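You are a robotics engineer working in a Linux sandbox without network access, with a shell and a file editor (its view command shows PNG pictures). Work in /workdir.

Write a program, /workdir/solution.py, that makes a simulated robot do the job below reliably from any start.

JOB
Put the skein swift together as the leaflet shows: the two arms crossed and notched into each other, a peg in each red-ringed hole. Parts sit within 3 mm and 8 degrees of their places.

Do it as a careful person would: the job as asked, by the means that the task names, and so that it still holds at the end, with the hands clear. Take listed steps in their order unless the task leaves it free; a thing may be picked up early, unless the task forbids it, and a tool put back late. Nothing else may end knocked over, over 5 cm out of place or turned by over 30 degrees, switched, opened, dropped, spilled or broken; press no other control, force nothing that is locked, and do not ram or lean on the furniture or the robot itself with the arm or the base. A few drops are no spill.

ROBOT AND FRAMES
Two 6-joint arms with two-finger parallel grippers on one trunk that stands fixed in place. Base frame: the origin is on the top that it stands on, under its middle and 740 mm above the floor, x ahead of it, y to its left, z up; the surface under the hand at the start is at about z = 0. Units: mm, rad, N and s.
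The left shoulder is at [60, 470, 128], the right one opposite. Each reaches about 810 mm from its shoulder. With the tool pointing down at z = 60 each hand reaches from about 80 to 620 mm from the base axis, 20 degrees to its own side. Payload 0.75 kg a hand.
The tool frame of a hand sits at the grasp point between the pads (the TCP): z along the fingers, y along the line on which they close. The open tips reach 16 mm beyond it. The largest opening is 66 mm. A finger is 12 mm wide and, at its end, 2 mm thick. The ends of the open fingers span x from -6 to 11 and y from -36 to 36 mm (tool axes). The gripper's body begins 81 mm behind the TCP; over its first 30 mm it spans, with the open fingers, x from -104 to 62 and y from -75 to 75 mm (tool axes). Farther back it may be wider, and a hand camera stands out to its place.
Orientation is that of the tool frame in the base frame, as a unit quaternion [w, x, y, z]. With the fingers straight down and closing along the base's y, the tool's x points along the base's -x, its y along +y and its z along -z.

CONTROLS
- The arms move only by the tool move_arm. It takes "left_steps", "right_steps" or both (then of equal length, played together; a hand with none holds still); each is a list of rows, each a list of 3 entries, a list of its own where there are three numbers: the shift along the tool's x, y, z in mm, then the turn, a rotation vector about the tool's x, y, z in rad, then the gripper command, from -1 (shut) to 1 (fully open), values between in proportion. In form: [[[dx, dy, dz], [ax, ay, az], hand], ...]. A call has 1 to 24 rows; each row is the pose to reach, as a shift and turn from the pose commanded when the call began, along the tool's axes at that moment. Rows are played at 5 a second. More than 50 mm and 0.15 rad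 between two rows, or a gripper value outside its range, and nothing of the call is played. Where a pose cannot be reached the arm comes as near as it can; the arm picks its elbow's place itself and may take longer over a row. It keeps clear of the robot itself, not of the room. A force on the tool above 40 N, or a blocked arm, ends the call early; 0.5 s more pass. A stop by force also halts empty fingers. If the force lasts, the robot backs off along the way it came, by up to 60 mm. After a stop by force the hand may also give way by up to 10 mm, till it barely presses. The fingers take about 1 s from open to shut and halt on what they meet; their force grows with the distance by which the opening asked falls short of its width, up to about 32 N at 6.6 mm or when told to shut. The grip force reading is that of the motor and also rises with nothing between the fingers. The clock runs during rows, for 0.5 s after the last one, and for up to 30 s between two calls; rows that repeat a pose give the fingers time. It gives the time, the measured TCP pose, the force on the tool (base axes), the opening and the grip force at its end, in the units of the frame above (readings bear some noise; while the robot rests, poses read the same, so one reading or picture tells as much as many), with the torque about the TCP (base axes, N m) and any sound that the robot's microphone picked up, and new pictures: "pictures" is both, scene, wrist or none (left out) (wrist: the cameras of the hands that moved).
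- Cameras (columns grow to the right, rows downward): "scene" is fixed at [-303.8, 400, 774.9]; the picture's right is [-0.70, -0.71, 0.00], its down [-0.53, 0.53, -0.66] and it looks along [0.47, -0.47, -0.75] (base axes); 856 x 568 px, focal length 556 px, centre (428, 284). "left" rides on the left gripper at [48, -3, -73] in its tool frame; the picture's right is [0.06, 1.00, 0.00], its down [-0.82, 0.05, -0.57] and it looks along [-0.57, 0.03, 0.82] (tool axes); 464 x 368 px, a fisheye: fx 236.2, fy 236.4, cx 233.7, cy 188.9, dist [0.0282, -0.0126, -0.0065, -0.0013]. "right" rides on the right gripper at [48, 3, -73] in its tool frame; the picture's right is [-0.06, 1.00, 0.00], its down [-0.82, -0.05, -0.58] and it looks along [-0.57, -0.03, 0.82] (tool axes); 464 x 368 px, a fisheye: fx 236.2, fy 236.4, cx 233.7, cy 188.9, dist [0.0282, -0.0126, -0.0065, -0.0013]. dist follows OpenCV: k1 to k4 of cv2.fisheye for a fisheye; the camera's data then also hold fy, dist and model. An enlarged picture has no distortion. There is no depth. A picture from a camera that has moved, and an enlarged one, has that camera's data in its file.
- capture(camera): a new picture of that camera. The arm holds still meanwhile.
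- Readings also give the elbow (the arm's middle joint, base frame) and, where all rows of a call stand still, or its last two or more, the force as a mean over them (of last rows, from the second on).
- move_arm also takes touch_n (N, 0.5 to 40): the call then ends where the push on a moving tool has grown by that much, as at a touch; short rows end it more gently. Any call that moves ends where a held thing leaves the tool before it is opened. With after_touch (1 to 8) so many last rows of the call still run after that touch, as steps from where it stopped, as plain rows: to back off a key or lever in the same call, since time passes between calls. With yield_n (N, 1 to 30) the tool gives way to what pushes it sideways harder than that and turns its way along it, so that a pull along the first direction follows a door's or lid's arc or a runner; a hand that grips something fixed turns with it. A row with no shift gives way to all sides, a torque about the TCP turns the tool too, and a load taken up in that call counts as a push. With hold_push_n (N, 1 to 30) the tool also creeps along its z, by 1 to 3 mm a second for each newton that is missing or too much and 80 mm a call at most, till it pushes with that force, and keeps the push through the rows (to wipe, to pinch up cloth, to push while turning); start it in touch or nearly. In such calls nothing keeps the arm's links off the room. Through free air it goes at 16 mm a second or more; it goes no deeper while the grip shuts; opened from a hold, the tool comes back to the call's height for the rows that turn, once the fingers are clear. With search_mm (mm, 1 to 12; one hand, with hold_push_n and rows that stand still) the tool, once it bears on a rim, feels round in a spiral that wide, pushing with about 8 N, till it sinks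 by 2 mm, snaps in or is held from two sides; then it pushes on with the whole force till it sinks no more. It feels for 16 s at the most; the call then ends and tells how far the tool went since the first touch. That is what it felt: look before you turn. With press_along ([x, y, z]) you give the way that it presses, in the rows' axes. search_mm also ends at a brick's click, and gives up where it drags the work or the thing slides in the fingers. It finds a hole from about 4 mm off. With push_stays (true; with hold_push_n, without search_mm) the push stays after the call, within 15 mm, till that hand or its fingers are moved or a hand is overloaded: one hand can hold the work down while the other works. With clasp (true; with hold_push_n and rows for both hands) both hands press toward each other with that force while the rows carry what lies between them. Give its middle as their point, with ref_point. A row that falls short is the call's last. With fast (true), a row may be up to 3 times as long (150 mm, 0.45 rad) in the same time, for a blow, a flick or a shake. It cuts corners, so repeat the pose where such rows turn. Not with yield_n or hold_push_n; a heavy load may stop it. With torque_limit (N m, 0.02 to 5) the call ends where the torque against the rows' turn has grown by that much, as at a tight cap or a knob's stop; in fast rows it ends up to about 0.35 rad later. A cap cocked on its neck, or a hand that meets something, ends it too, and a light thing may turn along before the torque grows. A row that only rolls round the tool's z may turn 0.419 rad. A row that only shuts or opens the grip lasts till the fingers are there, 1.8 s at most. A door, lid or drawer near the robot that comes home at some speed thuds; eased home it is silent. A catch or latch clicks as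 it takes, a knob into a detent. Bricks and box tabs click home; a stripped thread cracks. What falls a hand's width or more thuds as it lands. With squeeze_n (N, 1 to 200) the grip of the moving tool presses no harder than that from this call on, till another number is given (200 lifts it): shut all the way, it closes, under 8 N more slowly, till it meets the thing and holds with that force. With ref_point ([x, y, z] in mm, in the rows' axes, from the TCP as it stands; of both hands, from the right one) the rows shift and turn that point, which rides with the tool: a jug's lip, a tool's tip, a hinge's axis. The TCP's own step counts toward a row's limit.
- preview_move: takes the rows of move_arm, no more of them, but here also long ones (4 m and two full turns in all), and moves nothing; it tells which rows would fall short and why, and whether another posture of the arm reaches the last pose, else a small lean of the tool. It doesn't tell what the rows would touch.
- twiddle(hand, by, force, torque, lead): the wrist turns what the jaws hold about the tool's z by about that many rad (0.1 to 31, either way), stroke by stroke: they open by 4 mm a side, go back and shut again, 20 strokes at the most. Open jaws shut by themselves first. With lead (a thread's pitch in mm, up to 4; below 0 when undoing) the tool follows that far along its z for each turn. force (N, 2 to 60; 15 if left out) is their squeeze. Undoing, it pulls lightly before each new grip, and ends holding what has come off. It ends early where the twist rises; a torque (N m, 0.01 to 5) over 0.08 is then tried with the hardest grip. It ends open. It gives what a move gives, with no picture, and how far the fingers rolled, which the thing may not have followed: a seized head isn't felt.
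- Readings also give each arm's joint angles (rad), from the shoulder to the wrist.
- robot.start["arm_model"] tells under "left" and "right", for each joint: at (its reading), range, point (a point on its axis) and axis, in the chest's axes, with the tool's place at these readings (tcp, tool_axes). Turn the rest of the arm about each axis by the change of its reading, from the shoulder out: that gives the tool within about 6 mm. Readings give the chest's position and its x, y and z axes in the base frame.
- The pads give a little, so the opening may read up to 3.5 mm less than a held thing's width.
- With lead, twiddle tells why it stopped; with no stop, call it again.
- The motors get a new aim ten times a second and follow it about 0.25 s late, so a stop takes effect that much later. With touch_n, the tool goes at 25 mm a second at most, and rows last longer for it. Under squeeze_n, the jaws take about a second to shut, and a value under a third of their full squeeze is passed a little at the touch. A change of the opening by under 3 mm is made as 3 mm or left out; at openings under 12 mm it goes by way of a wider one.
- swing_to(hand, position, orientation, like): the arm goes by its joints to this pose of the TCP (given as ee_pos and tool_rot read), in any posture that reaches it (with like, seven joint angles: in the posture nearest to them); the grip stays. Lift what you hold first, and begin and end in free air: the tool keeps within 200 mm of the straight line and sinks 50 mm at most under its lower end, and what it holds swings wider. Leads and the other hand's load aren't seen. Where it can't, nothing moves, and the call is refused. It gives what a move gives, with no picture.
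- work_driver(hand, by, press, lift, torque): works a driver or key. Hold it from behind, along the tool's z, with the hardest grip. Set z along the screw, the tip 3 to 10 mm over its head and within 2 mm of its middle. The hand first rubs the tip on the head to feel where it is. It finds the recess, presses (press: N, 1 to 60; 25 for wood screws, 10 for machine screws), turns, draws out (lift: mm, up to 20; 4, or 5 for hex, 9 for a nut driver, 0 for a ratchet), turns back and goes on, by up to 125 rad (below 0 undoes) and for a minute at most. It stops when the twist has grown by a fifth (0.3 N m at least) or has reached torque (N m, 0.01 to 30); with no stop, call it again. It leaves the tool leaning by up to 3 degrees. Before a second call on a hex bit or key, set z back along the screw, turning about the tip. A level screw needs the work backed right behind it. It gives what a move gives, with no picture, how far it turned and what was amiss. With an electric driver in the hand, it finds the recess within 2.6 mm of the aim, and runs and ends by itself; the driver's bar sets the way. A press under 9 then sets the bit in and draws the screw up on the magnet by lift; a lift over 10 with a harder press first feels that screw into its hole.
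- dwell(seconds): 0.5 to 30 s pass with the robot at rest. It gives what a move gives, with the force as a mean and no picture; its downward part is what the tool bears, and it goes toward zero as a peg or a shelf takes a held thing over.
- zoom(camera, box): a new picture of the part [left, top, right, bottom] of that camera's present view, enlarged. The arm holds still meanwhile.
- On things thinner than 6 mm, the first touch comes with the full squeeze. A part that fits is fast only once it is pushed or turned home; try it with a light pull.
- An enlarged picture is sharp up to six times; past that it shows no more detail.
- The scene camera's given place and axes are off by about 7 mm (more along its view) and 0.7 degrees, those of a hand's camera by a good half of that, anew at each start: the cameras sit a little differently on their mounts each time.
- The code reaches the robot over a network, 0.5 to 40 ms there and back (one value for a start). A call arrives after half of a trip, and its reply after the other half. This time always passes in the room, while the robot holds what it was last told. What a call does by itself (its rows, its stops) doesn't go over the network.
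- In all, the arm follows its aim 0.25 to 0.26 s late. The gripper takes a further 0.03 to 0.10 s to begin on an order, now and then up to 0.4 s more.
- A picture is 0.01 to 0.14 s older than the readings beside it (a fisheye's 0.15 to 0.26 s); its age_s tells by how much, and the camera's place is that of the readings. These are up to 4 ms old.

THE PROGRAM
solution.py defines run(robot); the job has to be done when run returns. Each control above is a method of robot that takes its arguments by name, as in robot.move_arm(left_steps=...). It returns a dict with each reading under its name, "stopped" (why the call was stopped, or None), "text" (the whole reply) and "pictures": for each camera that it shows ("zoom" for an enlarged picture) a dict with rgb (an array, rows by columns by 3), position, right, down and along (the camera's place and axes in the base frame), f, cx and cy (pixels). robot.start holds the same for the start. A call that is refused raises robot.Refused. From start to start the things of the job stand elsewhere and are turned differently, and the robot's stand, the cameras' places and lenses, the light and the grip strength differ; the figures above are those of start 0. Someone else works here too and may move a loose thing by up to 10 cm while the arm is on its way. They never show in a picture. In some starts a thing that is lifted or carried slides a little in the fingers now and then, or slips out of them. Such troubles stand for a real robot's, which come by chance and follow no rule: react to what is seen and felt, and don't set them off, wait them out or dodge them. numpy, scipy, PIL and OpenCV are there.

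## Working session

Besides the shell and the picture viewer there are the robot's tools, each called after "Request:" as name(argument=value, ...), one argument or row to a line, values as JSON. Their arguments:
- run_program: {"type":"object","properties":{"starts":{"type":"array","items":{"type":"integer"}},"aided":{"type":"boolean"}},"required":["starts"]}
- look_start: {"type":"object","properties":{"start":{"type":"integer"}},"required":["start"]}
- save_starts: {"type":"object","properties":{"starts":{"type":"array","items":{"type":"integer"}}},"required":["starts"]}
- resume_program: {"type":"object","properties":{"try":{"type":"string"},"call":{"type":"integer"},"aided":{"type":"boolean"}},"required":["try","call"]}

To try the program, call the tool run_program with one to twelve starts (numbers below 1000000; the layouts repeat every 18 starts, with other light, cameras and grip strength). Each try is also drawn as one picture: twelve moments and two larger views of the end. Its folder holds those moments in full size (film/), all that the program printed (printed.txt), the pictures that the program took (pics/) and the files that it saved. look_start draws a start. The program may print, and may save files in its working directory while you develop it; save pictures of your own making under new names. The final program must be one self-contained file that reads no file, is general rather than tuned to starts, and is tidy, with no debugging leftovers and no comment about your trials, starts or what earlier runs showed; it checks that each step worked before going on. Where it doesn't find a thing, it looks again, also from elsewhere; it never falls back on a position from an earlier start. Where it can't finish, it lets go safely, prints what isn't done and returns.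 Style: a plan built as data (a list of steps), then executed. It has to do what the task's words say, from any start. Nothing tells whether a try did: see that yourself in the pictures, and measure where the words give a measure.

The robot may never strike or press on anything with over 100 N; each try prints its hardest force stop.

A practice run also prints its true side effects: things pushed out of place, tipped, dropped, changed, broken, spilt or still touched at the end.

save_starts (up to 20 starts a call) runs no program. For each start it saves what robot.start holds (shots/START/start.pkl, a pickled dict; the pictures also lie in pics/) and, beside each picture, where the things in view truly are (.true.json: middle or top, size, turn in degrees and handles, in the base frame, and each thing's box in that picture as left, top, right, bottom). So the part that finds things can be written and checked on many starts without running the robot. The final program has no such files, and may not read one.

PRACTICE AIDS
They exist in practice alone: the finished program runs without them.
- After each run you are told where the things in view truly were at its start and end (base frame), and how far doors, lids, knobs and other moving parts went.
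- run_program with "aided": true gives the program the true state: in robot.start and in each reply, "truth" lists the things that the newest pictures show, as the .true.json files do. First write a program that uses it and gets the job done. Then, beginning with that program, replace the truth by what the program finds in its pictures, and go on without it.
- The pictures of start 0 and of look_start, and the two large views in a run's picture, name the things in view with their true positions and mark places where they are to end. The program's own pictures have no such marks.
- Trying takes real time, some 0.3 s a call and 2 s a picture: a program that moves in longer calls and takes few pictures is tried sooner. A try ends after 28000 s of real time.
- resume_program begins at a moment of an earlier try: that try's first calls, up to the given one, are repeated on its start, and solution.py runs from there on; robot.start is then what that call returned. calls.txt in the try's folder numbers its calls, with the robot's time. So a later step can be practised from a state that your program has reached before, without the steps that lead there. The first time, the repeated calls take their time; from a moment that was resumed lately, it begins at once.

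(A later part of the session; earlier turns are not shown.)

```bash
cd /workdir && cat src/a_vision.py
```

```text
"""Assemble a skein swift: dark arm on the foot's pin, pale arm across it, four pegs in the ringed holes."""
import copy
import itertools
from collections import namedtuple
from functools import partial

import cv2
import numpy as np
from scipy.optimize import least_squares
from scipy.spatial.transform import Rotation

UP = np.array([0.0, 0.0, 1.0])
DEG = np.pi / 180
PROBE = np.array([(0.0, 0, 0), (60, 0, 0), (0, 0, 60)])


# ---------------------------------------------------------------- rigid geometry

def unit(v):
    return v / (np.linalg.norm(v, axis=-1, keepdims=True) + 1e-12)


def wrap(angle):
    return (angle + np.pi) % (2 * np.pi) - np.pi


def turn(rotvec):
    return cv2.Rodrigues(np.asarray(rotvec, float))[0]


def rotvec_of(matrix):
    return Rotation.from_matrix(matrix).as_rotvec()


def swing(a, b):
    """Shortest rotation that takes direction a to direction b."""
    axis = np.cross(a, b)
    return turn(unit(axis) * np.arctan2(np.linalg.norm(axis), a @ b))


def angle_between(a, b):
    return np.arctan2(np.linalg.norm(np.cross(a, b)), a @ b)


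def about(axis, angles):
    """Rotations about the x, y or z axis (0, 1, 2), one for each angle."""
    angles = np.asarray(angles, float)
    i, j = (axis + 1) % 3, (axis + 2) % 3
    R = np.zeros(angles.shape + (3, 3))
    R[..., axis, axis] = 1
    R[..., i, i] = R[..., j, j] = np.cos(angles)
    R[..., j, i] = np.sin(angles)
    R[..., i, j] = -R[..., j, i]
    return R


class Pose:
    """A rigid placement with rotation R and position t, or a stack of such placements."""

    def __init__(self, R=None, t=(0, 0, 0)):
        self.R = np.eye(3) if R is None else np.asarray(R, float)
        self.t = np.asarray(t, float) + np.zeros(self.R.shape[:-1])

    @staticmethod
    def flat(x, y, z=0.0, yaw=0.0):
        return Pose(about(2, yaw), (x, y, z))

    def __call__(self, points):
        points = np.asarray(points, float)
        if self.R.ndim == 2:
            return points @ self.R.T + self.t
        return points @ self.R.swapaxes(-1, -2) + self.t[..., None, :]

    def __matmul__(self, other):
        return Pose(self.R @ other.R, (self.R @ other.t[..., None])[..., 0] + self.t)

    def __getitem__(self, index):
        return Pose(self.R[index], self.t[index])

    def inv(self):
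        return Pose(self.R.T, -self.R.T @ self.t)

    def local(self, points):
        return (np.asarray(points, float) - self.t) @ self.R

    def shifted(self, by):
        return Pose(self.R, self.t + by)

    def turned(self, R, pivot):
        return Pose(R @ self.R, pivot + R @ (self.t - pivot))

    @property
    def axis(self):
        return self.R[..., 2]

    @property
    def yaw(self):
        return np.arctan2(self.R[1, 0], self.R[0, 0])


# ---------------------------------------------------------------- shapes of the parts

def line_points(a, b, step):
    a, b = np.asarray(a, float), np.asarray(b, float)
    n = max(1, int(round(np.linalg.norm(b - a) / step)))
    return a + ((np.arange(n) + 0.5) / n)[:, None] * (b - a), np.tile(unit(b - a), (n, 1))


def circle_points(centre, radius, step):
    n = int(np.clip(2 * np.pi * radius / step, 16, 120))
    a = (np.arange(n) + 0.5) * 2 * np.pi / n
    radial = np.c_[np.cos(a), np.sin(a), np.zeros(n)]
    return np.asarray(centre, float) + radius * radial, np.cross(UP, radial)


def join(pieces):
    return np.vstack([p for p, _ in pieces]), np.vstack([t for _, t in pieces])


class Shape:
    """A solid with inside(points) and edges(eye, step), both in its own frame."""
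    MARCH = np.cumsum(np.linspace(0.7, 4.0, 56))

    def hides(self, points, eye):
        rays = unit(eye - points)
        return self.inside(points[:, None] + rays[:, None] * self.MARCH[:, None]).any(1)

    def outline(self, eye, step):
        points, tangents = self.edges(eye, step)
        seen = ~self.hides(points, eye)
        return points[seen], tangents[seen]


class Turned(Shape):
    """A solid of revolution about z; profile rows are (radius, height, shows as a sharp rim)."""

    def __init__(self, profile):
        self.r, self.z, self.sharp = np.array(profile, float).T

    def inside(self, p):
        return np.hypot(p[..., 0], p[..., 1]) < np.interp(p[..., 2], self.z, self.r, 0, 0) - 0.12

    def edges(self, eye, step):
        pieces = []
        dr, dz = np.diff(np.r_[0, self.r, 0]), np.diff(np.r_[self.z[0], self.z, self.z[-1]])
        bearing, away = np.arctan2(eye[1], eye[0]), max(np.hypot(eye[0], eye[1]), 1e-6)
        for i, (r, z) in enumerate(zip(self.r, self.z)):
            points, tangents = circle_points((0, 0, z), r, step)
            out, up = (points[:, :2] @ eye[:2]) / r - r, eye[2] - z
            below, above = dz[i] * out - dr[i] * up > 0, dz[i + 1] * out - dr[i + 1] * up > 0
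            convex = dr[i] * dz[i + 1] - dz[i] * dr[i + 1] > 0
            keep = ((below != above) & convex) | (below & above & (self.sharp[i] > 0))
            pieces.append((points[keep], tangents[keep]))
            if i + 1 < len(self.r) and dz[i + 1] > 0.5:
                graze = (r + dr[i + 1] / dz[i + 1] * up) / away
                for side in (-1, 1) if abs(graze) < 1 else ():
                    a = bearing + side * np.arccos(graze)
                    radial = np.array([np.cos(a), np.sin(a), 0])
                    pieces.append(line_points(r * radial + z * UP, self.r[i + 1] * radial + self.z[i + 1] * UP, step))
        return join(pieces)


class Board(Shape):
    """A box standing on z = 0, with an optional notch across its middle and circles drawn on top."""

    def __init__(self, length, width, height, notch=0.0, notch_up=True, circles=()):
        self.half, self.side, self.height = length / 2, width / 2, height
        self.notch, self.notch_up, self.circles = notch / 2, notch_up, circles

    def inside(self, p):
        x, y, z = np.abs(p[..., 0]), np.abs(p[..., 1]), p[..., 2]
        solid = (x < self.half - 0.1) & (y < self.side - 0.1) & (z > 0.1) & (z < self.height - 0.1)
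        if self.notch:
            level = z - self.height / 2 if self.notch_up else self.height / 2 - z
            solid &= ~((x < self.notch + 0.1) & (level > -0.1))
        return solid

    def edges(self, eye, step):
        L, n, h = self.half, self.notch, self.height
        section = [(-L, 0), (L, 0), (L, h)] + ([(n, h), (n, h / 2), (-n, h / 2), (-n, h)] if n else []) + [(-L, h)]
        if not self.notch_up:
            section = [(x, h - z) for x, z in section]
        pieces = []
        for (x0, z0), (x1, z1) in zip(section, section[1:] + section[:1]):
            pieces += [line_points((x0, y, z0), (x1, y, z1), 2 * step) for y in (-self.side, self.side)]
            pieces.append(line_points((x0, -self.side, z0), (x0, self.side, z0), step))
        pieces += [circle_points((x, y, z), r, step / 2) for x, y, z, r in self.circles]
        return join(pieces)


class Easel(Shape):
    """The leaflet: a sheet that leans back from the front edge of its base."""

    def __init__(self, width, depth, set_back, height):
        self.half, self.depth = width / 2, depth
        self.slant = np.hypot(set_back, height)
        self.face = Pose(about(0, -np.arctan2(set_back, height)), (0, -depth / 2, 0))

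    def hides(self, points, eye):
        p, eye = self.face.local(points), self.face.local(eye)
        through = p + (eye - p) * (p[:, 1] / (p[:, 1] - eye[1]))[:, None]
        return (p[:, 1] * np.sign(eye[1]) < -1) & (np.abs(through[:, 0]) < self.half) & (through[:, 2] < self.slant)

    def edges(self, eye, step):
        section = [self.face((0, 0, self.slant)), self.face.t, np.array([0, self.depth / 2, 0])]
        across = np.array([self.half, 0, 0])
        return join([line_points(p - across, p + across, 2 * step) for p in section] +
                    [line_points(a + side, b + side, 2 * step) for side in (across, -across) for a, b in zip(section, section[1:])])


class Group(Shape):
    """Several (shape, pose) that keep their places in one frame."""

    def __init__(self, members):
        self.members = members

    def hides(self, points, eye):
        return np.any([shape.hides(pose.local(points), pose.local(eye)) for shape, pose in self.members], 0)

    def edges(self, eye, step):
        pieces = [(pose, *shape.edges(pose.local(eye), step)) for shape, pose in self.members]
        return join([(pose(points), tangents @ pose.R.T) for pose, points, tangents in pieces])


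ARM_LENGTH, ARM_WIDTH, ARM_HEIGHT, NOTCH = 320.0, 30.0, 20.0, 31.0
RING_AT, RING_RADIUS, HOLE_RADIUS = 115.0, 12.6, 4.4
SEAT_HEIGHT, PIN_TOP, FOOT_RADIUS = 42.0, 76.0, 66.0
PEG_LENGTH, TENON = 85.0, 13.0
BLOCK_HEIGHT = 24.0
BLOCK_HOLES = [(x, y) for x in (-30.0, 30.0) for y in (-35.0, 35.0)]


def swift_arm(notch_up):
    circles = [(0, 0, ARM_HEIGHT / 2 if notch_up else ARM_HEIGHT, HOLE_RADIUS)]
    for end in (-1, 1):
        circles += [(end * x, 0, ARM_HEIGHT, HOLE_RADIUS) for x in (85.0, RING_AT, 145.0)]
        circles.append((end * RING_AT, 0, ARM_HEIGHT, RING_RADIUS))
    return Board(ARM_LENGTH, ARM_WIDTH, ARM_HEIGHT, NOTCH, notch_up, circles)


ARMS = {"dark": swift_arm(True), "pale": swift_arm(False)}
BLOCK = Board(110.0, 120.0, BLOCK_HEIGHT)
LEAFLET = Easel(420.0, 192.0, 141.0, 265.0)
FOOT = Turned([(65.9, 0, 0), (65.9, 7.2, 0), (64, 8.4, 0), (20, 18, 1), (12.4, 29, 0), (18, 38, 0), (18, 39.7, 0),
               (17, 39.71, 0), (17, 42, 1), (4, 42.01, 1), (4, 74.1, 0), (2.8, 76, 0)])
PEG = Turned([(2.8, 0, 0), (4, 1.8, 0), (4, 13, 0), (8.95, 13.01, 1), (8.95, 19, 0), (7, 27, 0), (6.95, 63, 0),
              (10.9, 73.4, 0), (10.7, 80.9, 0), (5.5, 84.8, 0), (1, 85, 0)])


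# ---------------------------------------------------------------- pictures

def camera_pose(picture):
    u, _, vt = np.linalg.svd(np.array([picture[k] for k in ("right", "down", "along")], float).T)
    return Pose(u @ vt, picture["position"])


class View:
    """One picture, of the scene camera or of a hand's; hidden marks the pixels that the robot itself covers."""

    def __init__(self, picture, hand=None):
        self.rgb, self.hand = np.ascontiguousarray(picture["rgb"], dtype=np.uint8), hand
        self.pose = camera_pose(picture)
        self.focal = np.array([picture["f"], picture.get("fy", picture["f"])], float)
        self.centre = np.array([picture["cx"], picture["cy"]], float) - 0.5
        self.fisheye = np.asarray(picture["dist"], float) if picture.get("model") == "fisheye" else None
        self.size = np.array(self.rgb.shape[1::-1])
        self.hidden = np.zeros(self.rgb.shape[:2], np.uint8)
        self.lab = cv2.cvtColor(self.rgb.astype(np.float32) / 255, cv2.COLOR_RGB2Lab)
        soft = cv2.GaussianBlur(self.lab, (0, 0), 0.8)
        self.slopes = [cv2.Sobel(soft, cv2.CV_32F, dx, 1 - dx, scale=1 / 8) for dx in (1, 0)]

    @property
    def eye(self):
        return self.pose.t

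    def bend(self, angle):
        return angle * (1 + sum(k * angle ** (2 * i + 2) for i, k in enumerate(self.fisheye)))

    def project(self, points):
        p = self.pose.local(points)
        if self.fisheye is None:
            return p[..., :2] / np.maximum(p[..., 2:], 1.0) * self.focal + self.centre
        off = np.linalg.norm(p[..., :2], axis=-1, keepdims=True) + 1e-9
        return p[..., :2] / off * self.bend(np.minimum(np.arctan2(off, p[..., 2:]), 1.45)) * self.focal + self.centre

    def rays(self, pixels):
        m = (np.asarray(pixels, float) - self.centre) / self.focal
        if self.fisheye is not None:
            off = np.linalg.norm(m, axis=-1, keepdims=True) + 1e-9
            angles = np.linspace(0, 1.45, 200)
            m = m / off * np.tan(np.interp(off, self.bend(angles), angles))
        return unit(np.concatenate([m, np.ones_like(m[..., :1])], -1)) @ self.pose.R.T

    def on_level(self, pixels, height):
        rays = self.rays(pixels)
        return self.eye + rays * ((height - self.eye[2]) / np.minimum(rays[..., 2:], -1e-3))

    def hide(self, polygon):
        """Mark what lies behind a closed polygon in space."""
        border = np.vstack([np.linspace(a, b, 12) for a, b in zip(polygon, np.roll(polygon, -1, 0))])
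        pixels = np.round(np.clip(self.project(border), -2e4, 2e4)).astype(np.int32)
        cv2.fillPoly(self.hidden, [pixels], 1)
        cv2.polylines(self.hidden, [pixels], True, 1, 7)

    def hide_balls(self, centres, radii):
        depths = self.pose.local(centres)[:, 2]
        for pixel, radius, depth in zip(self.project(centres), radii, depths):
            if depth > radius:
                cv2.circle(self.hidden, (int(pixel[0]), int(pixel[1])), int(self.focal[0] * radius / depth), 1, -1)

    def without(self, bodies):
        """The same view with some convex bodies hidden, each given by points on it."""
        view = copy.copy(self)
        view.hidden = self.hidden.copy()
        for points in bodies:
            pixels = self.project(points)[self.pose.local(points)[:, 2] > 15]
            if len(pixels):
                cv2.fillConvexPoly(view.hidden, cv2.convexHull(np.clip(pixels, -2e4, 2e4).astype(np.int32)), 1)
        return view

    def box_round(self, points):
        """The picture's part that holds these points, as a box to zoom on."""
        pixels = self.project(points)
        low, high = np.clip(pixels.min(0), 0, self.size - 40), np.clip(pixels.max(0), 40, self.size)
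        middle, half = (low + high) / 2, np.maximum((high - low) / 2, 20)
        return [int(round(v)) for v in np.r_[np.maximum(middle - half, 0), np.minimum(middle + half, self.size)]]

    def shows(self, pixels, border=3):
        inside = ((pixels > border) & (pixels < self.size - 1 - border)).all(-1)
        at = np.clip(np.round(pixels), 0, self.size - 1).astype(int)
        return inside & (self.hidden[at[..., 1], at[..., 0]] == 0)

    @staticmethod
    def sample(image, pixels):
        flat = np.asarray(pixels, np.float32).reshape(-1, 2)
        padded = np.pad(flat, ((0, -len(flat) % 1024), (0, 0))).reshape(-1, 1024, 2)
        values = cv2.remap(image, padded, None, cv2.INTER_LINEAR, borderMode=cv2.BORDER_REPLICATE)
        return values.reshape(-1, *image.shape[2:])[:len(flat)].reshape(*pixels.shape[:-1], *image.shape[2:])

    def contrast(self, pixels, normals):
        """Colour change per pixel across the given normals."""
        along = [self.sample(slope, pixels) * normals[..., k:k + 1] for k, slope in enumerate(self.slopes)]
        return np.linalg.norm(along[0] + along[1], axis=-1)

    def edge_offsets(self, pixels, normals, reach):
        """For each pixel, the offset along its normal of the best edge within reach, and that edge's strength."""
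        step = max(0.5, reach / 16)
        offsets = np.arange(-reach - step, reach + 1.5 * step, step)
        spots = pixels[:, None] + normals[:, None] * offsets[:, None]
        sideways = normals[:, None, ::-1] * [1.2, -1.2]
        s = sum(self.contrast(spots + k * sideways, normals[:, None]) for k in (-1, 0, 1)) / 3
        left, mid, right = s[:, :-2], s[:, 1:-1], s[:, 2:]
        peak = (mid >= left) & (mid > right) & self.shows(spots[:, 1:-1], 1)
        merit = np.where(peak, mid / (mid + 4.0) * np.exp(-0.6 * (offsets[1:-1] / reach) ** 2), 0)
        rows, best = np.arange(len(pixels)), merit.argmax(1)
        a, b, c = left[rows, best], mid[rows, best], right[rows, best]
        fine = np.clip(0.5 * (a - c) / np.minimum(a - 2 * b + c, -1e-6), -0.5, 0.5)
        return offsets[1:-1][best] + fine * step, np.where(merit[rows, best] > 0, b, 0.0)


# ---------------------------------------------------------------- fitting a shape to pictures

def in_sight(view, points, others):
    """Which points are in the picture and not behind any of the other (shape, pose)."""
    seen = view.shows(view.project(points)) & (view.pose.local(points)[:, 2] > 15)
    for shape, pose in others:
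        seen[seen] = ~shape.hides(pose.local(points[seen]), pose.local(view.eye))
    return seen


def contour(view, shape, pose, others=(), spacing=5.0):
    """Visible edge points of a placed shape: in its own frame, as pixels, and their normals in the picture."""
    scale = view.focal[0] / max(np.linalg.norm(pose.t - view.eye), 100.0)
    points, tangents = shape.outline(pose.local(view.eye), np.clip(spacing / scale, 0.8, 6.0))
    seen = in_sight(view, pose(points), others)
    pixels = view.project(pose(points[seen]))
    direction = unit(view.project(pose(points[seen] + 0.2 * tangents[seen])) - pixels)
    return points[seen], pixels, direction[:, ::-1] * [1, -1]


class Fit:
    """A fitted pose; support is the share of the visible outline that lies on an edge, spread the position's error."""

    def __init__(self, pose, support=0.0, spread=np.inf, count=0):
        self.pose, self.support, self.spread, self.count = pose, support, spread, count


def refine(views, shape, pose, reaches=(10, 6, 3, 2), others=(), give=(4, 4, 30), shift=30.0):
    """Pull the outline of a shape onto the edges in the pictures.

    give (degrees about the shape's own axes) and shift (mm) say how far the first guess may be off.
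    """
    start = pose
    firmness = 1 / np.r_[np.multiply(give, DEG), shift * np.ones(3)]
    probes = np.diag([1e-4] * 3 + [1e-2] * 3)

    def moved(base, x):
        return Pose(base.R @ turn(x[:3]), base.t + x[3:])

    for reach in np.repeat(reaches, 2):
        marks = []
        for view in views:
            points, pixels, normals = contour(view, shape, pose, others)
            if len(points):
                offsets, strength = view.edge_offsets(pixels, normals, reach)
                marks.append((view, points, pixels + normals * offsets[:, None], normals, strength))
        if sum(len(mark[1]) for mark in marks) < 12:
            return Fit(start)

        def misses(p):
            return np.concatenate([((v.project(p(pts)) - aim) * n).sum(1) for v, pts, aim, n, _ in marks])

        strength = np.concatenate([mark[4] for mark in marks])
        trust = strength ** 2 / (strength ** 2 + 2.5 ** 2)
        miss = misses(pose)
        slope = np.array([(misses(moved(pose, probe)) - miss) / probe.sum() for probe in probes]).T
        drift = np.r_[rotvec_of(start.R.T @ pose.R), pose.t - start.t]
        x = np.zeros(6)
        for scale in (reach, reach / 2, reach / 4, reach / 5, reach / 5):
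            weight = trust / (1 + ((miss + slope @ x) / scale) ** 2) / (3 * scale) ** 2
            normal = slope.T @ (slope * weight[:, None]) + np.diag(firmness ** 2)
            x = -np.linalg.solve(normal, slope.T @ (weight * miss) + firmness ** 2 * drift)
        pose = moved(pose, x)
    on_edge = (np.abs(miss + slope @ x) < 1.0) & (strength > 1.5)
    return Fit(pose, on_edge.mean(), np.sqrt(np.trace(np.linalg.inv(normal)[3:, 3:])), len(miss))


def edge_map(view, width):
    """For eight directions, how well an edge of that direction is met within width pixels."""
    gx, gy = view.slopes
    xx, xy, yy = (gx * gx).sum(2), (gx * gy).sum(2), (gy * gy).sum(2)
    maps = []
    for a in np.arange(8) * np.pi / 8:
        power = np.maximum(xx * np.cos(a) ** 2 + xy * np.sin(2 * a) + yy * np.sin(a) ** 2, 0)
        merit = power / (power + 3.0 ** 2) * (power / (xx + yy + 1e-6)) ** 3
        merit = cv2.dilate(merit.astype(np.float32), np.ones((2 * width + 1,) * 2, np.uint8))
        maps.append(np.where(view.hidden > 0, 0.3, cv2.GaussianBlur(merit, (0, 0), width / 2)))
    return np.pad(np.array(maps), ((0, 0), (1, 1), (1, 1)), constant_values=0.3)


def slide(view, shape, pose, plane, slack, turns, others, keep=3):
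    """The best places for a shape when it is slid up to slack mm over a plane and turned in it by each of turns."""
    scale = view.focal[0] / np.linalg.norm(pose.t - view.eye)
    step = max(slack / 14, 1.5 / scale)
    maps = edge_map(view, int(np.clip(round(0.6 * step * scale), 1, 8)))
    ticks = np.arange(-slack, slack + step / 2, step)
    shifts = np.array([(x, y, 0) for x in ticks for y in ticks if np.hypot(x, y) <= slack * 1.05]) @ plane.R.T
    found = []
    for angle in turns:
        turned = pose.turned(turn(plane.axis * angle), plane.t)
        points, _, normals = contour(view, shape, turned, others, spacing=8.0)
        if len(points) < 12:
            continue
        pick = np.linspace(0, len(points) - 1, min(len(points), 220)).astype(int)
        lane = np.round(np.arctan2(normals[pick, 1], normals[pick, 0]) * 8 / np.pi).astype(int) % 8
        at = np.clip(np.round(view.project(turned(points[pick]) + shifts[:, None])), -1, view.size).astype(int) + 1
        merit = maps[lane, at[..., 1], at[..., 0]].mean(1)
        found += [(merit[i], turned.shifted(shifts[i])) for i in np.argsort(-merit)[:40]]
    best = []
    for _, place in sorted(found, key=lambda item: -item[0]):
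        if len(best) < keep and all(np.abs(place(PROBE) - other(PROBE)).max() > 2.5 * step for other in best):
            best.append(place)
    return best


def match(view, shape, pose, slack, turns=(0.0,), others=(), plane=None, tilt=3.0, lift=10.0):
    """Find a shape near a guessed pose, which may also be off by about tilt degrees and lift mm in height.

    It is sought along the table, or along another plane if one is given.
    """
    def polish(guess, reaches):
        return refine([view], shape, guess, reaches, others, (tilt, tilt, 10), (30, 30, lift))

    def merit(fit):
        return fit.support - 0.02 * ((fit.pose.t[2] - pose.t[2]) / lift) ** 2

    places = slide(view, shape, pose, plane or Pose(None, pose.t), slack, turns, others)
    fits = [polish(place, (8, 5, 3)) for place in places]
    return polish(max(fits, key=merit).pose, (4, 2)) if fits else Fit(pose)


# ---------------------------------------------------------------- searching the whole table by colour

def ramp(values, low, high):
    return np.clip((values - low) / (high - low), 0, 1)


def grid(xs, ys, zs):
    return np.array(list(itertools.product(xs, ys, zs)), float)


def both(*values):
    return [sign * v for v in values for sign in (-1, 1)]


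def colours(view):
    """For each pixel, how much it looks like each material; nothing where the robot's black body is."""
    lab = cv2.GaussianBlur(view.lab, (0, 0), 0.7)
    known = (view.hidden == 0) & (lab[..., 0] > 14)
    ground = view.project(grid(range(-20, 450, 12), range(-420, 421, 12), [0]))
    tones = view.sample(lab, ground)[view.shows(ground)] if view.shows(ground).sum() > 100 else lab[known]
    tones = tones[tones[:, 0] >= np.percentile(tones[:, 0], 20)]
    L, a, b = np.moveaxis(lab - np.median(tones[tones[:, 1] <= np.percentile(tones[:, 1], 55)], axis=0), -1, 0)
    red, wood = ramp(lab[..., 1], 24, 36), ramp(a + 0.5 * b, 6, 15)
    paper = ramp(a, 3, 6) * ramp(a + b, 30, 22) * known
    white = cv2.blur(paper * lab[..., 0] ** 3, (41, 41)) / (cv2.blur(paper * lab[..., 0] ** 2, (41, 41)) + 1e-3)
    classes = {"red": red, "wood": wood, "yellow": ramp(b, 8, 17) * wood * (1 - red), "dim": ramp(-L, 4, 14) * (1 - wood),
               "table": ramp(np.hypot(a, 0.6 * b), 7, 3) * ramp(-L, 35, 25), "paper": paper * ramp(lab[..., 0] / (white + 1), 0.7, 0.85)}
    return {name: (share * known).astype(np.float32) for name, share in classes.items()}


ARM_LOOKS = [("red", 1.0, np.vstack([circle_points((x, 0, 20), 7.6, 9)[0][::2] for x in both(RING_AT)])),
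             ("red", -0.5, grid(both(30, 70), [0], [20])),
             ("wood", 0.6, grid(both(25, 45, 65, 97, 133, 154), both(7), [20])),
             ("wood", -0.4, np.vstack([grid(both(20, 80, 140), both(36), [10]), grid(both(185), [0], [10])]))]
BLOCK_LOOKS = [("yellow", 1.5, grid(both(15, 46), both(17, 50), [24])),
               ("wood", -1.2, np.vstack([grid(both(75), both(0, 45), [12]), grid(both(0, 40), both(80), [12])]))]
FOOT_LOOKS = [("dim", 1.0, np.vstack([circle_points((0, 0, 10), r, 30)[0] for r in (40, 56)])),
              ("table", 0.3, circle_points((0, 0, 0), 84, 30)[0]),
              ("dim", -1.0, circle_points((0, 0, 0), 84, 30)[0]),
              ("yellow", 0.6, circle_points((0, 0, 42), 10, 30)[0])]
DRAWINGS = [(-175, 178, -95, 178), (-160, 158, -110, 158), (-160, 198, -110, 198), (-55, 220, 55, 182), (95, 170, 175, 225),
            (110, 165, 185, 160), (-175, 55, -90, 28), (-160, 22, -110, 30), (-55, 80, 55, 42), (-40, 35, 40, 88),
            (-20, 42, 20, 42), (90, 64, 180, 64), (135, 35, 135, 95)]
INK = np.vstack([line_points((x0, 0, z0), (x1, 0, z1), 18)[0] for x0, z0, x1, z1 in DRAWINGS])
SHEET = grid(np.linspace(-195, 195, 15), [0], np.linspace(15, 285, 11))
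LEAFLET_LOOKS = [("paper", 2.0, LEAFLET.face(SHEET[np.linalg.norm(SHEET[:, None] - INK, axis=-1).min(1) > 26])),
                 ("paper", -2.0, LEAFLET.face(INK))]
LYING_PEG_LOOKS = [("wood", 1.5, grid(range(15, 81, 8), both(3), [10])),
                   ("wood", -1.5, np.vstack([grid(range(5, 90, 20), both(24), [5]), grid([-18, 103], both(5), [5])]))]
TABLE_STEP = 5.0
TABLE_X, TABLE_Y = np.arange(-450, 800, TABLE_STEP), np.arange(-650, 650, TABLE_STEP)


def likely_places(view, looks, turns, keep=3):
    """The (score, pose) of the places on the table where the picture's colours best fit a thing's looks."""
    classes, plans = colours(view), {}
    x, y = np.meshgrid(TABLE_X, TABLE_Y, indexing="ij")
    margin = 60

    def from_above(name, height):
        height = round(height) if height < 50 else round(height, -1)
        if (name, height) not in plans:
            points = np.stack([x, y, np.full_like(x, height)], -1)
            pixels = view.project(points)
            seen = view.shows(pixels) & (view.pose.local(points)[..., 2] > 20)
            plans[name, height] = np.pad(view.sample(classes[name], pixels) * seen, margin)
        return plans[name, height]

    scores = np.zeros((len(turns),) + x.shape, np.float32)
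    for score, yaw in zip(scores, turns):
        for name, weight, points in looks:
            cells = np.round(points @ about(2, yaw).T / TABLE_STEP).astype(int)[:, :2] + margin
            for (i, j), height in zip(cells, points[:, 2]):
                score += from_above(name, height)[i:i + x.shape[0], j:j + x.shape[1]] * np.float32(weight / len(points))
    best, places = scores.max(0), []
    for _ in range(keep):
        i, j = np.unravel_index(best.argmax(), best.shape)
        places.append((best[i, j], Pose.flat(x[i, j], y[i, j], 0, turns[scores[:, i, j].argmax()])))
        best[np.hypot(x - x[i, j], y - y[i, j]) < 45] = -np.inf
    return places


def colours_at(view, points, others):
    """L, a and b of those points that are in sight."""
    return view.sample(view.lab, view.project(points))[in_sight(view, points, others)].T
```

```bash
cd /workdir && cat src/b_robot.py
```

```text
# ---------------------------------------------------------------- the arms

ELBOW, FOREARM, HAND_LENGTH = np.array([60.0, 0.0, 300.0]), 300.0, 199.8
JOINT_LOW = np.array([-3.0, -1.78, 0.1, -3.0, 0.15, -3.0])
JOINT_HIGH = np.array([3.0, 1.19, 3.0, 3.0, 2.15, 3.0])
DEAD_BAND = np.array([0.002, 0.012, 0.008, 0.004, 0.005, 0.004])
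OFFSET_SPREAD = np.array([0.6, 0.6, 0.6, 2.0, 1.2, 2.5]) * DEG
PARKED = np.array([0.0, -0.15, 1.3, 0.0, 2.05, 0.0])
WAIST, SHOULDER, WRIST_PITCH, WRIST_ROLL = 0, 1, 4, 5
FULL_OPENING = 66.0
FINGER_EDGE = np.array([(18.0, 18.3, -28.5), (8.9, 0, 15.6), (-1.6, 0, 15.7), (-10.7, 2.1, -15.5)])
FINGER_ROOT = np.array([(-25.0, 1, -72), (-25, 150, -72), (26, 150, -44), (26, 28, -42)])
RAIL = np.array([(-10.0, -200, -69), (-10, 200, -69), (-10, 200, -105), (-10, -200, -105)])

# The links as balls (x, y, z, radius) in their own frames; a finger's y is counted from its pad.
UPPER_BALLS = np.array([(0, 0, z, 30) for z in range(90, 290, 35)] + [(5, 0, 295, 38), (55, 0, 300, 48)], float)
FORE_BALLS = np.array([(0, 0, z, 32) for z in range(40, 170, 32)] + [(0, 0, z, 46) for z in (200, 235, 270, 300)], float)
BODY_BALLS = np.array([(0, 0, -165, 42), (5, 0, -125, 44), (48, 0, -73, 16), (-45, 0, -112, 28), (-84, 0, -108, 36)] +
                      [(x, y, -98, 26) for x in (-2, 34) for y in (-50, -17, 17, 50)] + [(10, y, -100, 22) for y in (-80, 80)], float)
FINGER_BALLS = np.array([(3.5, 2, 10, 6.5), (3.5, 4.5, 0, 8.5), (3.5, 8, -13, 13), (3, 13, -32, 20), (2, 17, -58, 25)])


class Trouble(Exception):
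    """Something did not go as intended; the step may be tried again."""


class Fingers(Shape):
    """The edges of both fingers that the hand's own camera sees, placed by a pose in the tool frame."""

    def __init__(self, opening, frame):
        self.lines = [frame.local((FINGER_EDGE + (0, opening / 2, 0)) * (1, side, 1))[::side] for side in (1, -1)]

    def outline(self, eye, step):
        return join([line_points(a, b, 1.0) for line in self.lines for a, b in zip(line, line[1:])])


class Hand:
    """One arm with its gripper and camera.

    Joint angles q are true ones: the motors' readings plus offsets that are learnt from what the camera sees.
    """

    def __init__(self, robot, side):
        start = robot.start
        self.robot, self.side, self.sign = robot, side, 1 if side == "left" else -1
        self.shoulder = Pose(np.transpose(start["chest axes"]), start["chest position"])((60.0, 470.0 * self.sign, 0))
        self.read(start)
        self.aim, self.aim_lost, self.offsets = self.reading, np.zeros(6, bool), np.zeros(6)
        self.lags = np.array([-DEAD_BAND, DEAD_BAND])
        self.opening = FULL_OPENING
        self.lens = View(start["pictures"][side])
        self.mount = self.given_mount = self.forward(self.reading).inv() @ self.lens.pose
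        self.riders, self.shunned, self.setbacks = [], [], 0

    # -- kinematics

    def links(self, q):
        """Poses of the upper arm, the forearm and the tool, for one posture or a stack of them."""
        q = np.moveaxis(q, -1, 0)
        upper = Pose(about(2, q[0]) @ about(1, q[1]), self.shoulder)
        fore = upper @ Pose(about(1, q[2]), ELBOW)
        wrist = fore @ Pose(about(2, q[3]) @ about(1, q[4]) @ about(2, q[5]), FOREARM * UP)
        return upper, fore, wrist @ Pose(None, HAND_LENGTH * UP)

    def forward(self, q):
        return self.links(q)[2]

    def inverse(self, tool):
        """Elbow-up postures for tool poses; out of reach, the stretched arm points at them."""
        x, y, z = np.moveaxis(tool.t - HAND_LENGTH * tool.axis - self.shoulder, -1, 0)
        upper, crank = np.linalg.norm(ELBOW), np.arctan2(ELBOW[0], ELBOW[2])
        waist, slope, span = np.arctan2(y, x), np.arctan2(np.hypot(x, y), z), np.sqrt(x * x + y * y + z * z)
        rise = slope - np.arccos(np.clip((upper ** 2 + span ** 2 - FOREARM ** 2) / (2 * upper * span), -1, 1)) - crank
        fall = slope + np.arccos(np.clip((FOREARM ** 2 + span ** 2 - upper ** 2) / (2 * FOREARM * span), -1, 1))
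        M = (about(2, waist) @ about(1, fall)).swapaxes(-1, -2) @ tool.R
        return np.stack([waist, rise, fall - rise, np.arctan2(M[..., 1, 2], M[..., 0, 2]),
                         np.arccos(np.clip(M[..., 2, 2], -1, 1)), np.arctan2(M[..., 2, 1], -M[..., 2, 0])], -1)

    def balls(self, q, opening):
        """Centres and radii of balls that cover the arm; those of the fingers come last."""
        fingers = [(FINGER_BALLS + (0, opening / 2, 0, 0)) * (1, side, 1, 1) for side in (1, -1)]
        groups = [UPPER_BALLS, FORE_BALLS, np.vstack([BODY_BALLS, *fingers])]
        centres = [link(group[:, :3]) for link, group in zip(self.links(q), groups)]
        return np.concatenate(centres, -2), np.vstack(groups)[:, 3]

    @property
    def q(self):
        return self.reading + self.offsets

    @property
    def pose(self):
        return self.forward(self.q)

    @property
    def load(self):
        return self.riders[0] if self.riders else None

    @property
    def parked(self):
        return np.abs(self.q - PARKED).max() < 0.15

    # -- moving

    def read(self, reply):
        w, x, y, z = reply[self.side + "_tool_rot"]
        self.reading = self.inverse(Pose(Rotation.from_quat([x, y, z, w]).as_matrix(), reply[self.side + "_ee_pos"]))
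        self.width = reply[self.side + "_width"]

    def play(self, aims):
        """Send joint aims to the arm, as rows of tool poses."""
        for first in range(0, len(aims), 24):
            batch = aims[first:first + 24]
            steps = self.forward(self.aim).inv() @ self.forward(batch)
            grip = float(2 * self.opening / FULL_OPENING - 1)
            rows = [[t.tolist(), turning.tolist(), grip] for t, turning in zip(steps.t, rotvec_of(steps.R))]
            reply = self.robot.move_arm(**{self.side + "_steps": rows})
            self.read(reply)
            self.aim = batch[-1]
            if reply["stopped"] or "out of reach" in reply["text"]:
                self.aim, self.aim_lost = self.reading.copy(), np.ones(6, bool)
                raise Trouble(reply["stopped"] or f"the {self.side} arm cannot get there")

    def move(self, q, pace=28.0, may_touch=False):
        """Go straight through joint space to q, at most pace mm a row.

        Friction makes a joint trail its aim. How far it does so each way is learnt from slow, free moves.
        """
        change, before = q - self.q, self.reading
        moving, way = np.abs(change) > 0.0008, ((change > 0).astype(int), np.arange(6))
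        goal = np.where(moving, q - self.offsets + self.lags[way], self.aim)
        start = goal - change * moving
        course = self.forward(np.linspace(start, goal, 17))
        speed = max(np.linalg.norm(np.diff(course.t, axis=0), axis=1).max() / pace,
                    np.linalg.norm(rotvec_of(course.R[:-1].swapaxes(1, 2) @ course.R[1:]), axis=1).max() / (pace / 240))
        strides = np.ones(int(np.ceil(16 * speed)) + 2)
        strides[[0, -1]] = 0.4
        share = np.r_[np.cumsum(strides) / strides.sum(), 1]
        self.play(start + share[:, None] * (goal - start))
        if not may_touch and pace < 25:
            shortfall = (q - self.q) * moving
            found = self.aim_lost & moving & ((self.reading - before) * np.sign(change) > 0.01)
            self.aim, self.aim_lost = self.aim - shortfall * found, self.aim_lost & ~found
            self.lags[way] += 0.5 * shortfall * ~found

    def settle(self, q, pace=28.0):
        """Move to q, then make up for what the soft joints fell short."""
        self.move(q, pace)
        for _ in range(2):
            if np.linalg.norm(self.pose.t - self.forward(q).t) > 2.0:
                self.move(np.where(np.abs(q - self.q) > 0.4 * DEAD_BAND, q, self.q), pace)

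    def stir(self, q, point, radius):
        """Circle a point that rides on the tool round where posture q has it, while the other joints keep their push."""
        joints, centre = [WAIST, WRIST_PITCH], self.aim.copy()
        centre[joints] = (q - self.offsets + self.lags.mean(0))[joints]
        levers = np.linalg.norm(self.forward(q + 1e-3 * np.eye(6)[joints])(point[None])[:, 0] - self.forward(q)(point), axis=1) / 1e-3
        angles = np.arange(11) * np.pi / 4
        aims = np.tile(centre, (len(angles) + 2, 1))
        aims[:-2, joints] += np.c_[np.cos(angles), np.sin(angles)] * (radius / levers + DEAD_BAND[joints])
        self.play(aims)

    def grip(self, opening):
        self.opening = opening
        self.play(np.tile(self.aim, (4, 1)))

    # -- seeing

    def look(self, points=None):
        """A new picture of the hand's camera: the whole view, or enlarged round the given points."""
        self.lens.pose = self.pose @ self.mount
        box = None if points is None else self.lens.box_round(points)
        if box is None or np.hypot(box[2] - box[0], box[3] - box[1]) > 400:
            picture = self.robot.capture(camera=self.side)["pictures"][self.side]
        else:
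            picture = self.robot.zoom(camera=self.side, box=box)["pictures"]["zoom"]
        view = View(picture, self)
        self.reading = self.inverse(view.pose @ self.given_mount.inv())
        tool = self.pose
        view.pose = tool @ self.mount
        view.hide(tool(RAIL))
        for side in (1, -1):
            view.hide(tool((np.vstack([FINGER_EDGE, FINGER_ROOT]) + (0, self.width / 2, 0)) * (1, side, 1)))
        return view

    def find_mount(self):
        """Learn how the camera truly sits on the hand from where the open fingers show in its picture."""
        views = [self.lens, View(self.robot.capture(camera=self.side)["pictures"][self.side])]
        fingers = Fingers(FULL_OPENING, self.given_mount)
        shifts = np.array(list(itertools.product(np.arange(-10, 10.1, 1.0), repeat=3)))
        darker_inside = 0
        for view in views:
            view.pose = Pose()
            points, _, normals = contour(view, fingers, Pose())
            pixels = view.project(points[::2] + shifts[:, None])
            inside, outside = (view.sample(view.lab[..., 0], pixels + k * normals[::2]) for k in (2, -2))
            darker_inside += np.tanh((outside - inside) / 15).mean(1)
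        fit = refine(views, fingers, Pose(None, shifts[darker_inside.argmax()]), (3, 2, 2), give=(0.25,) * 3, shift=4.0)
        if fit.support > 0.5:
            self.mount = self.given_mount @ fit.pose.inv()
```

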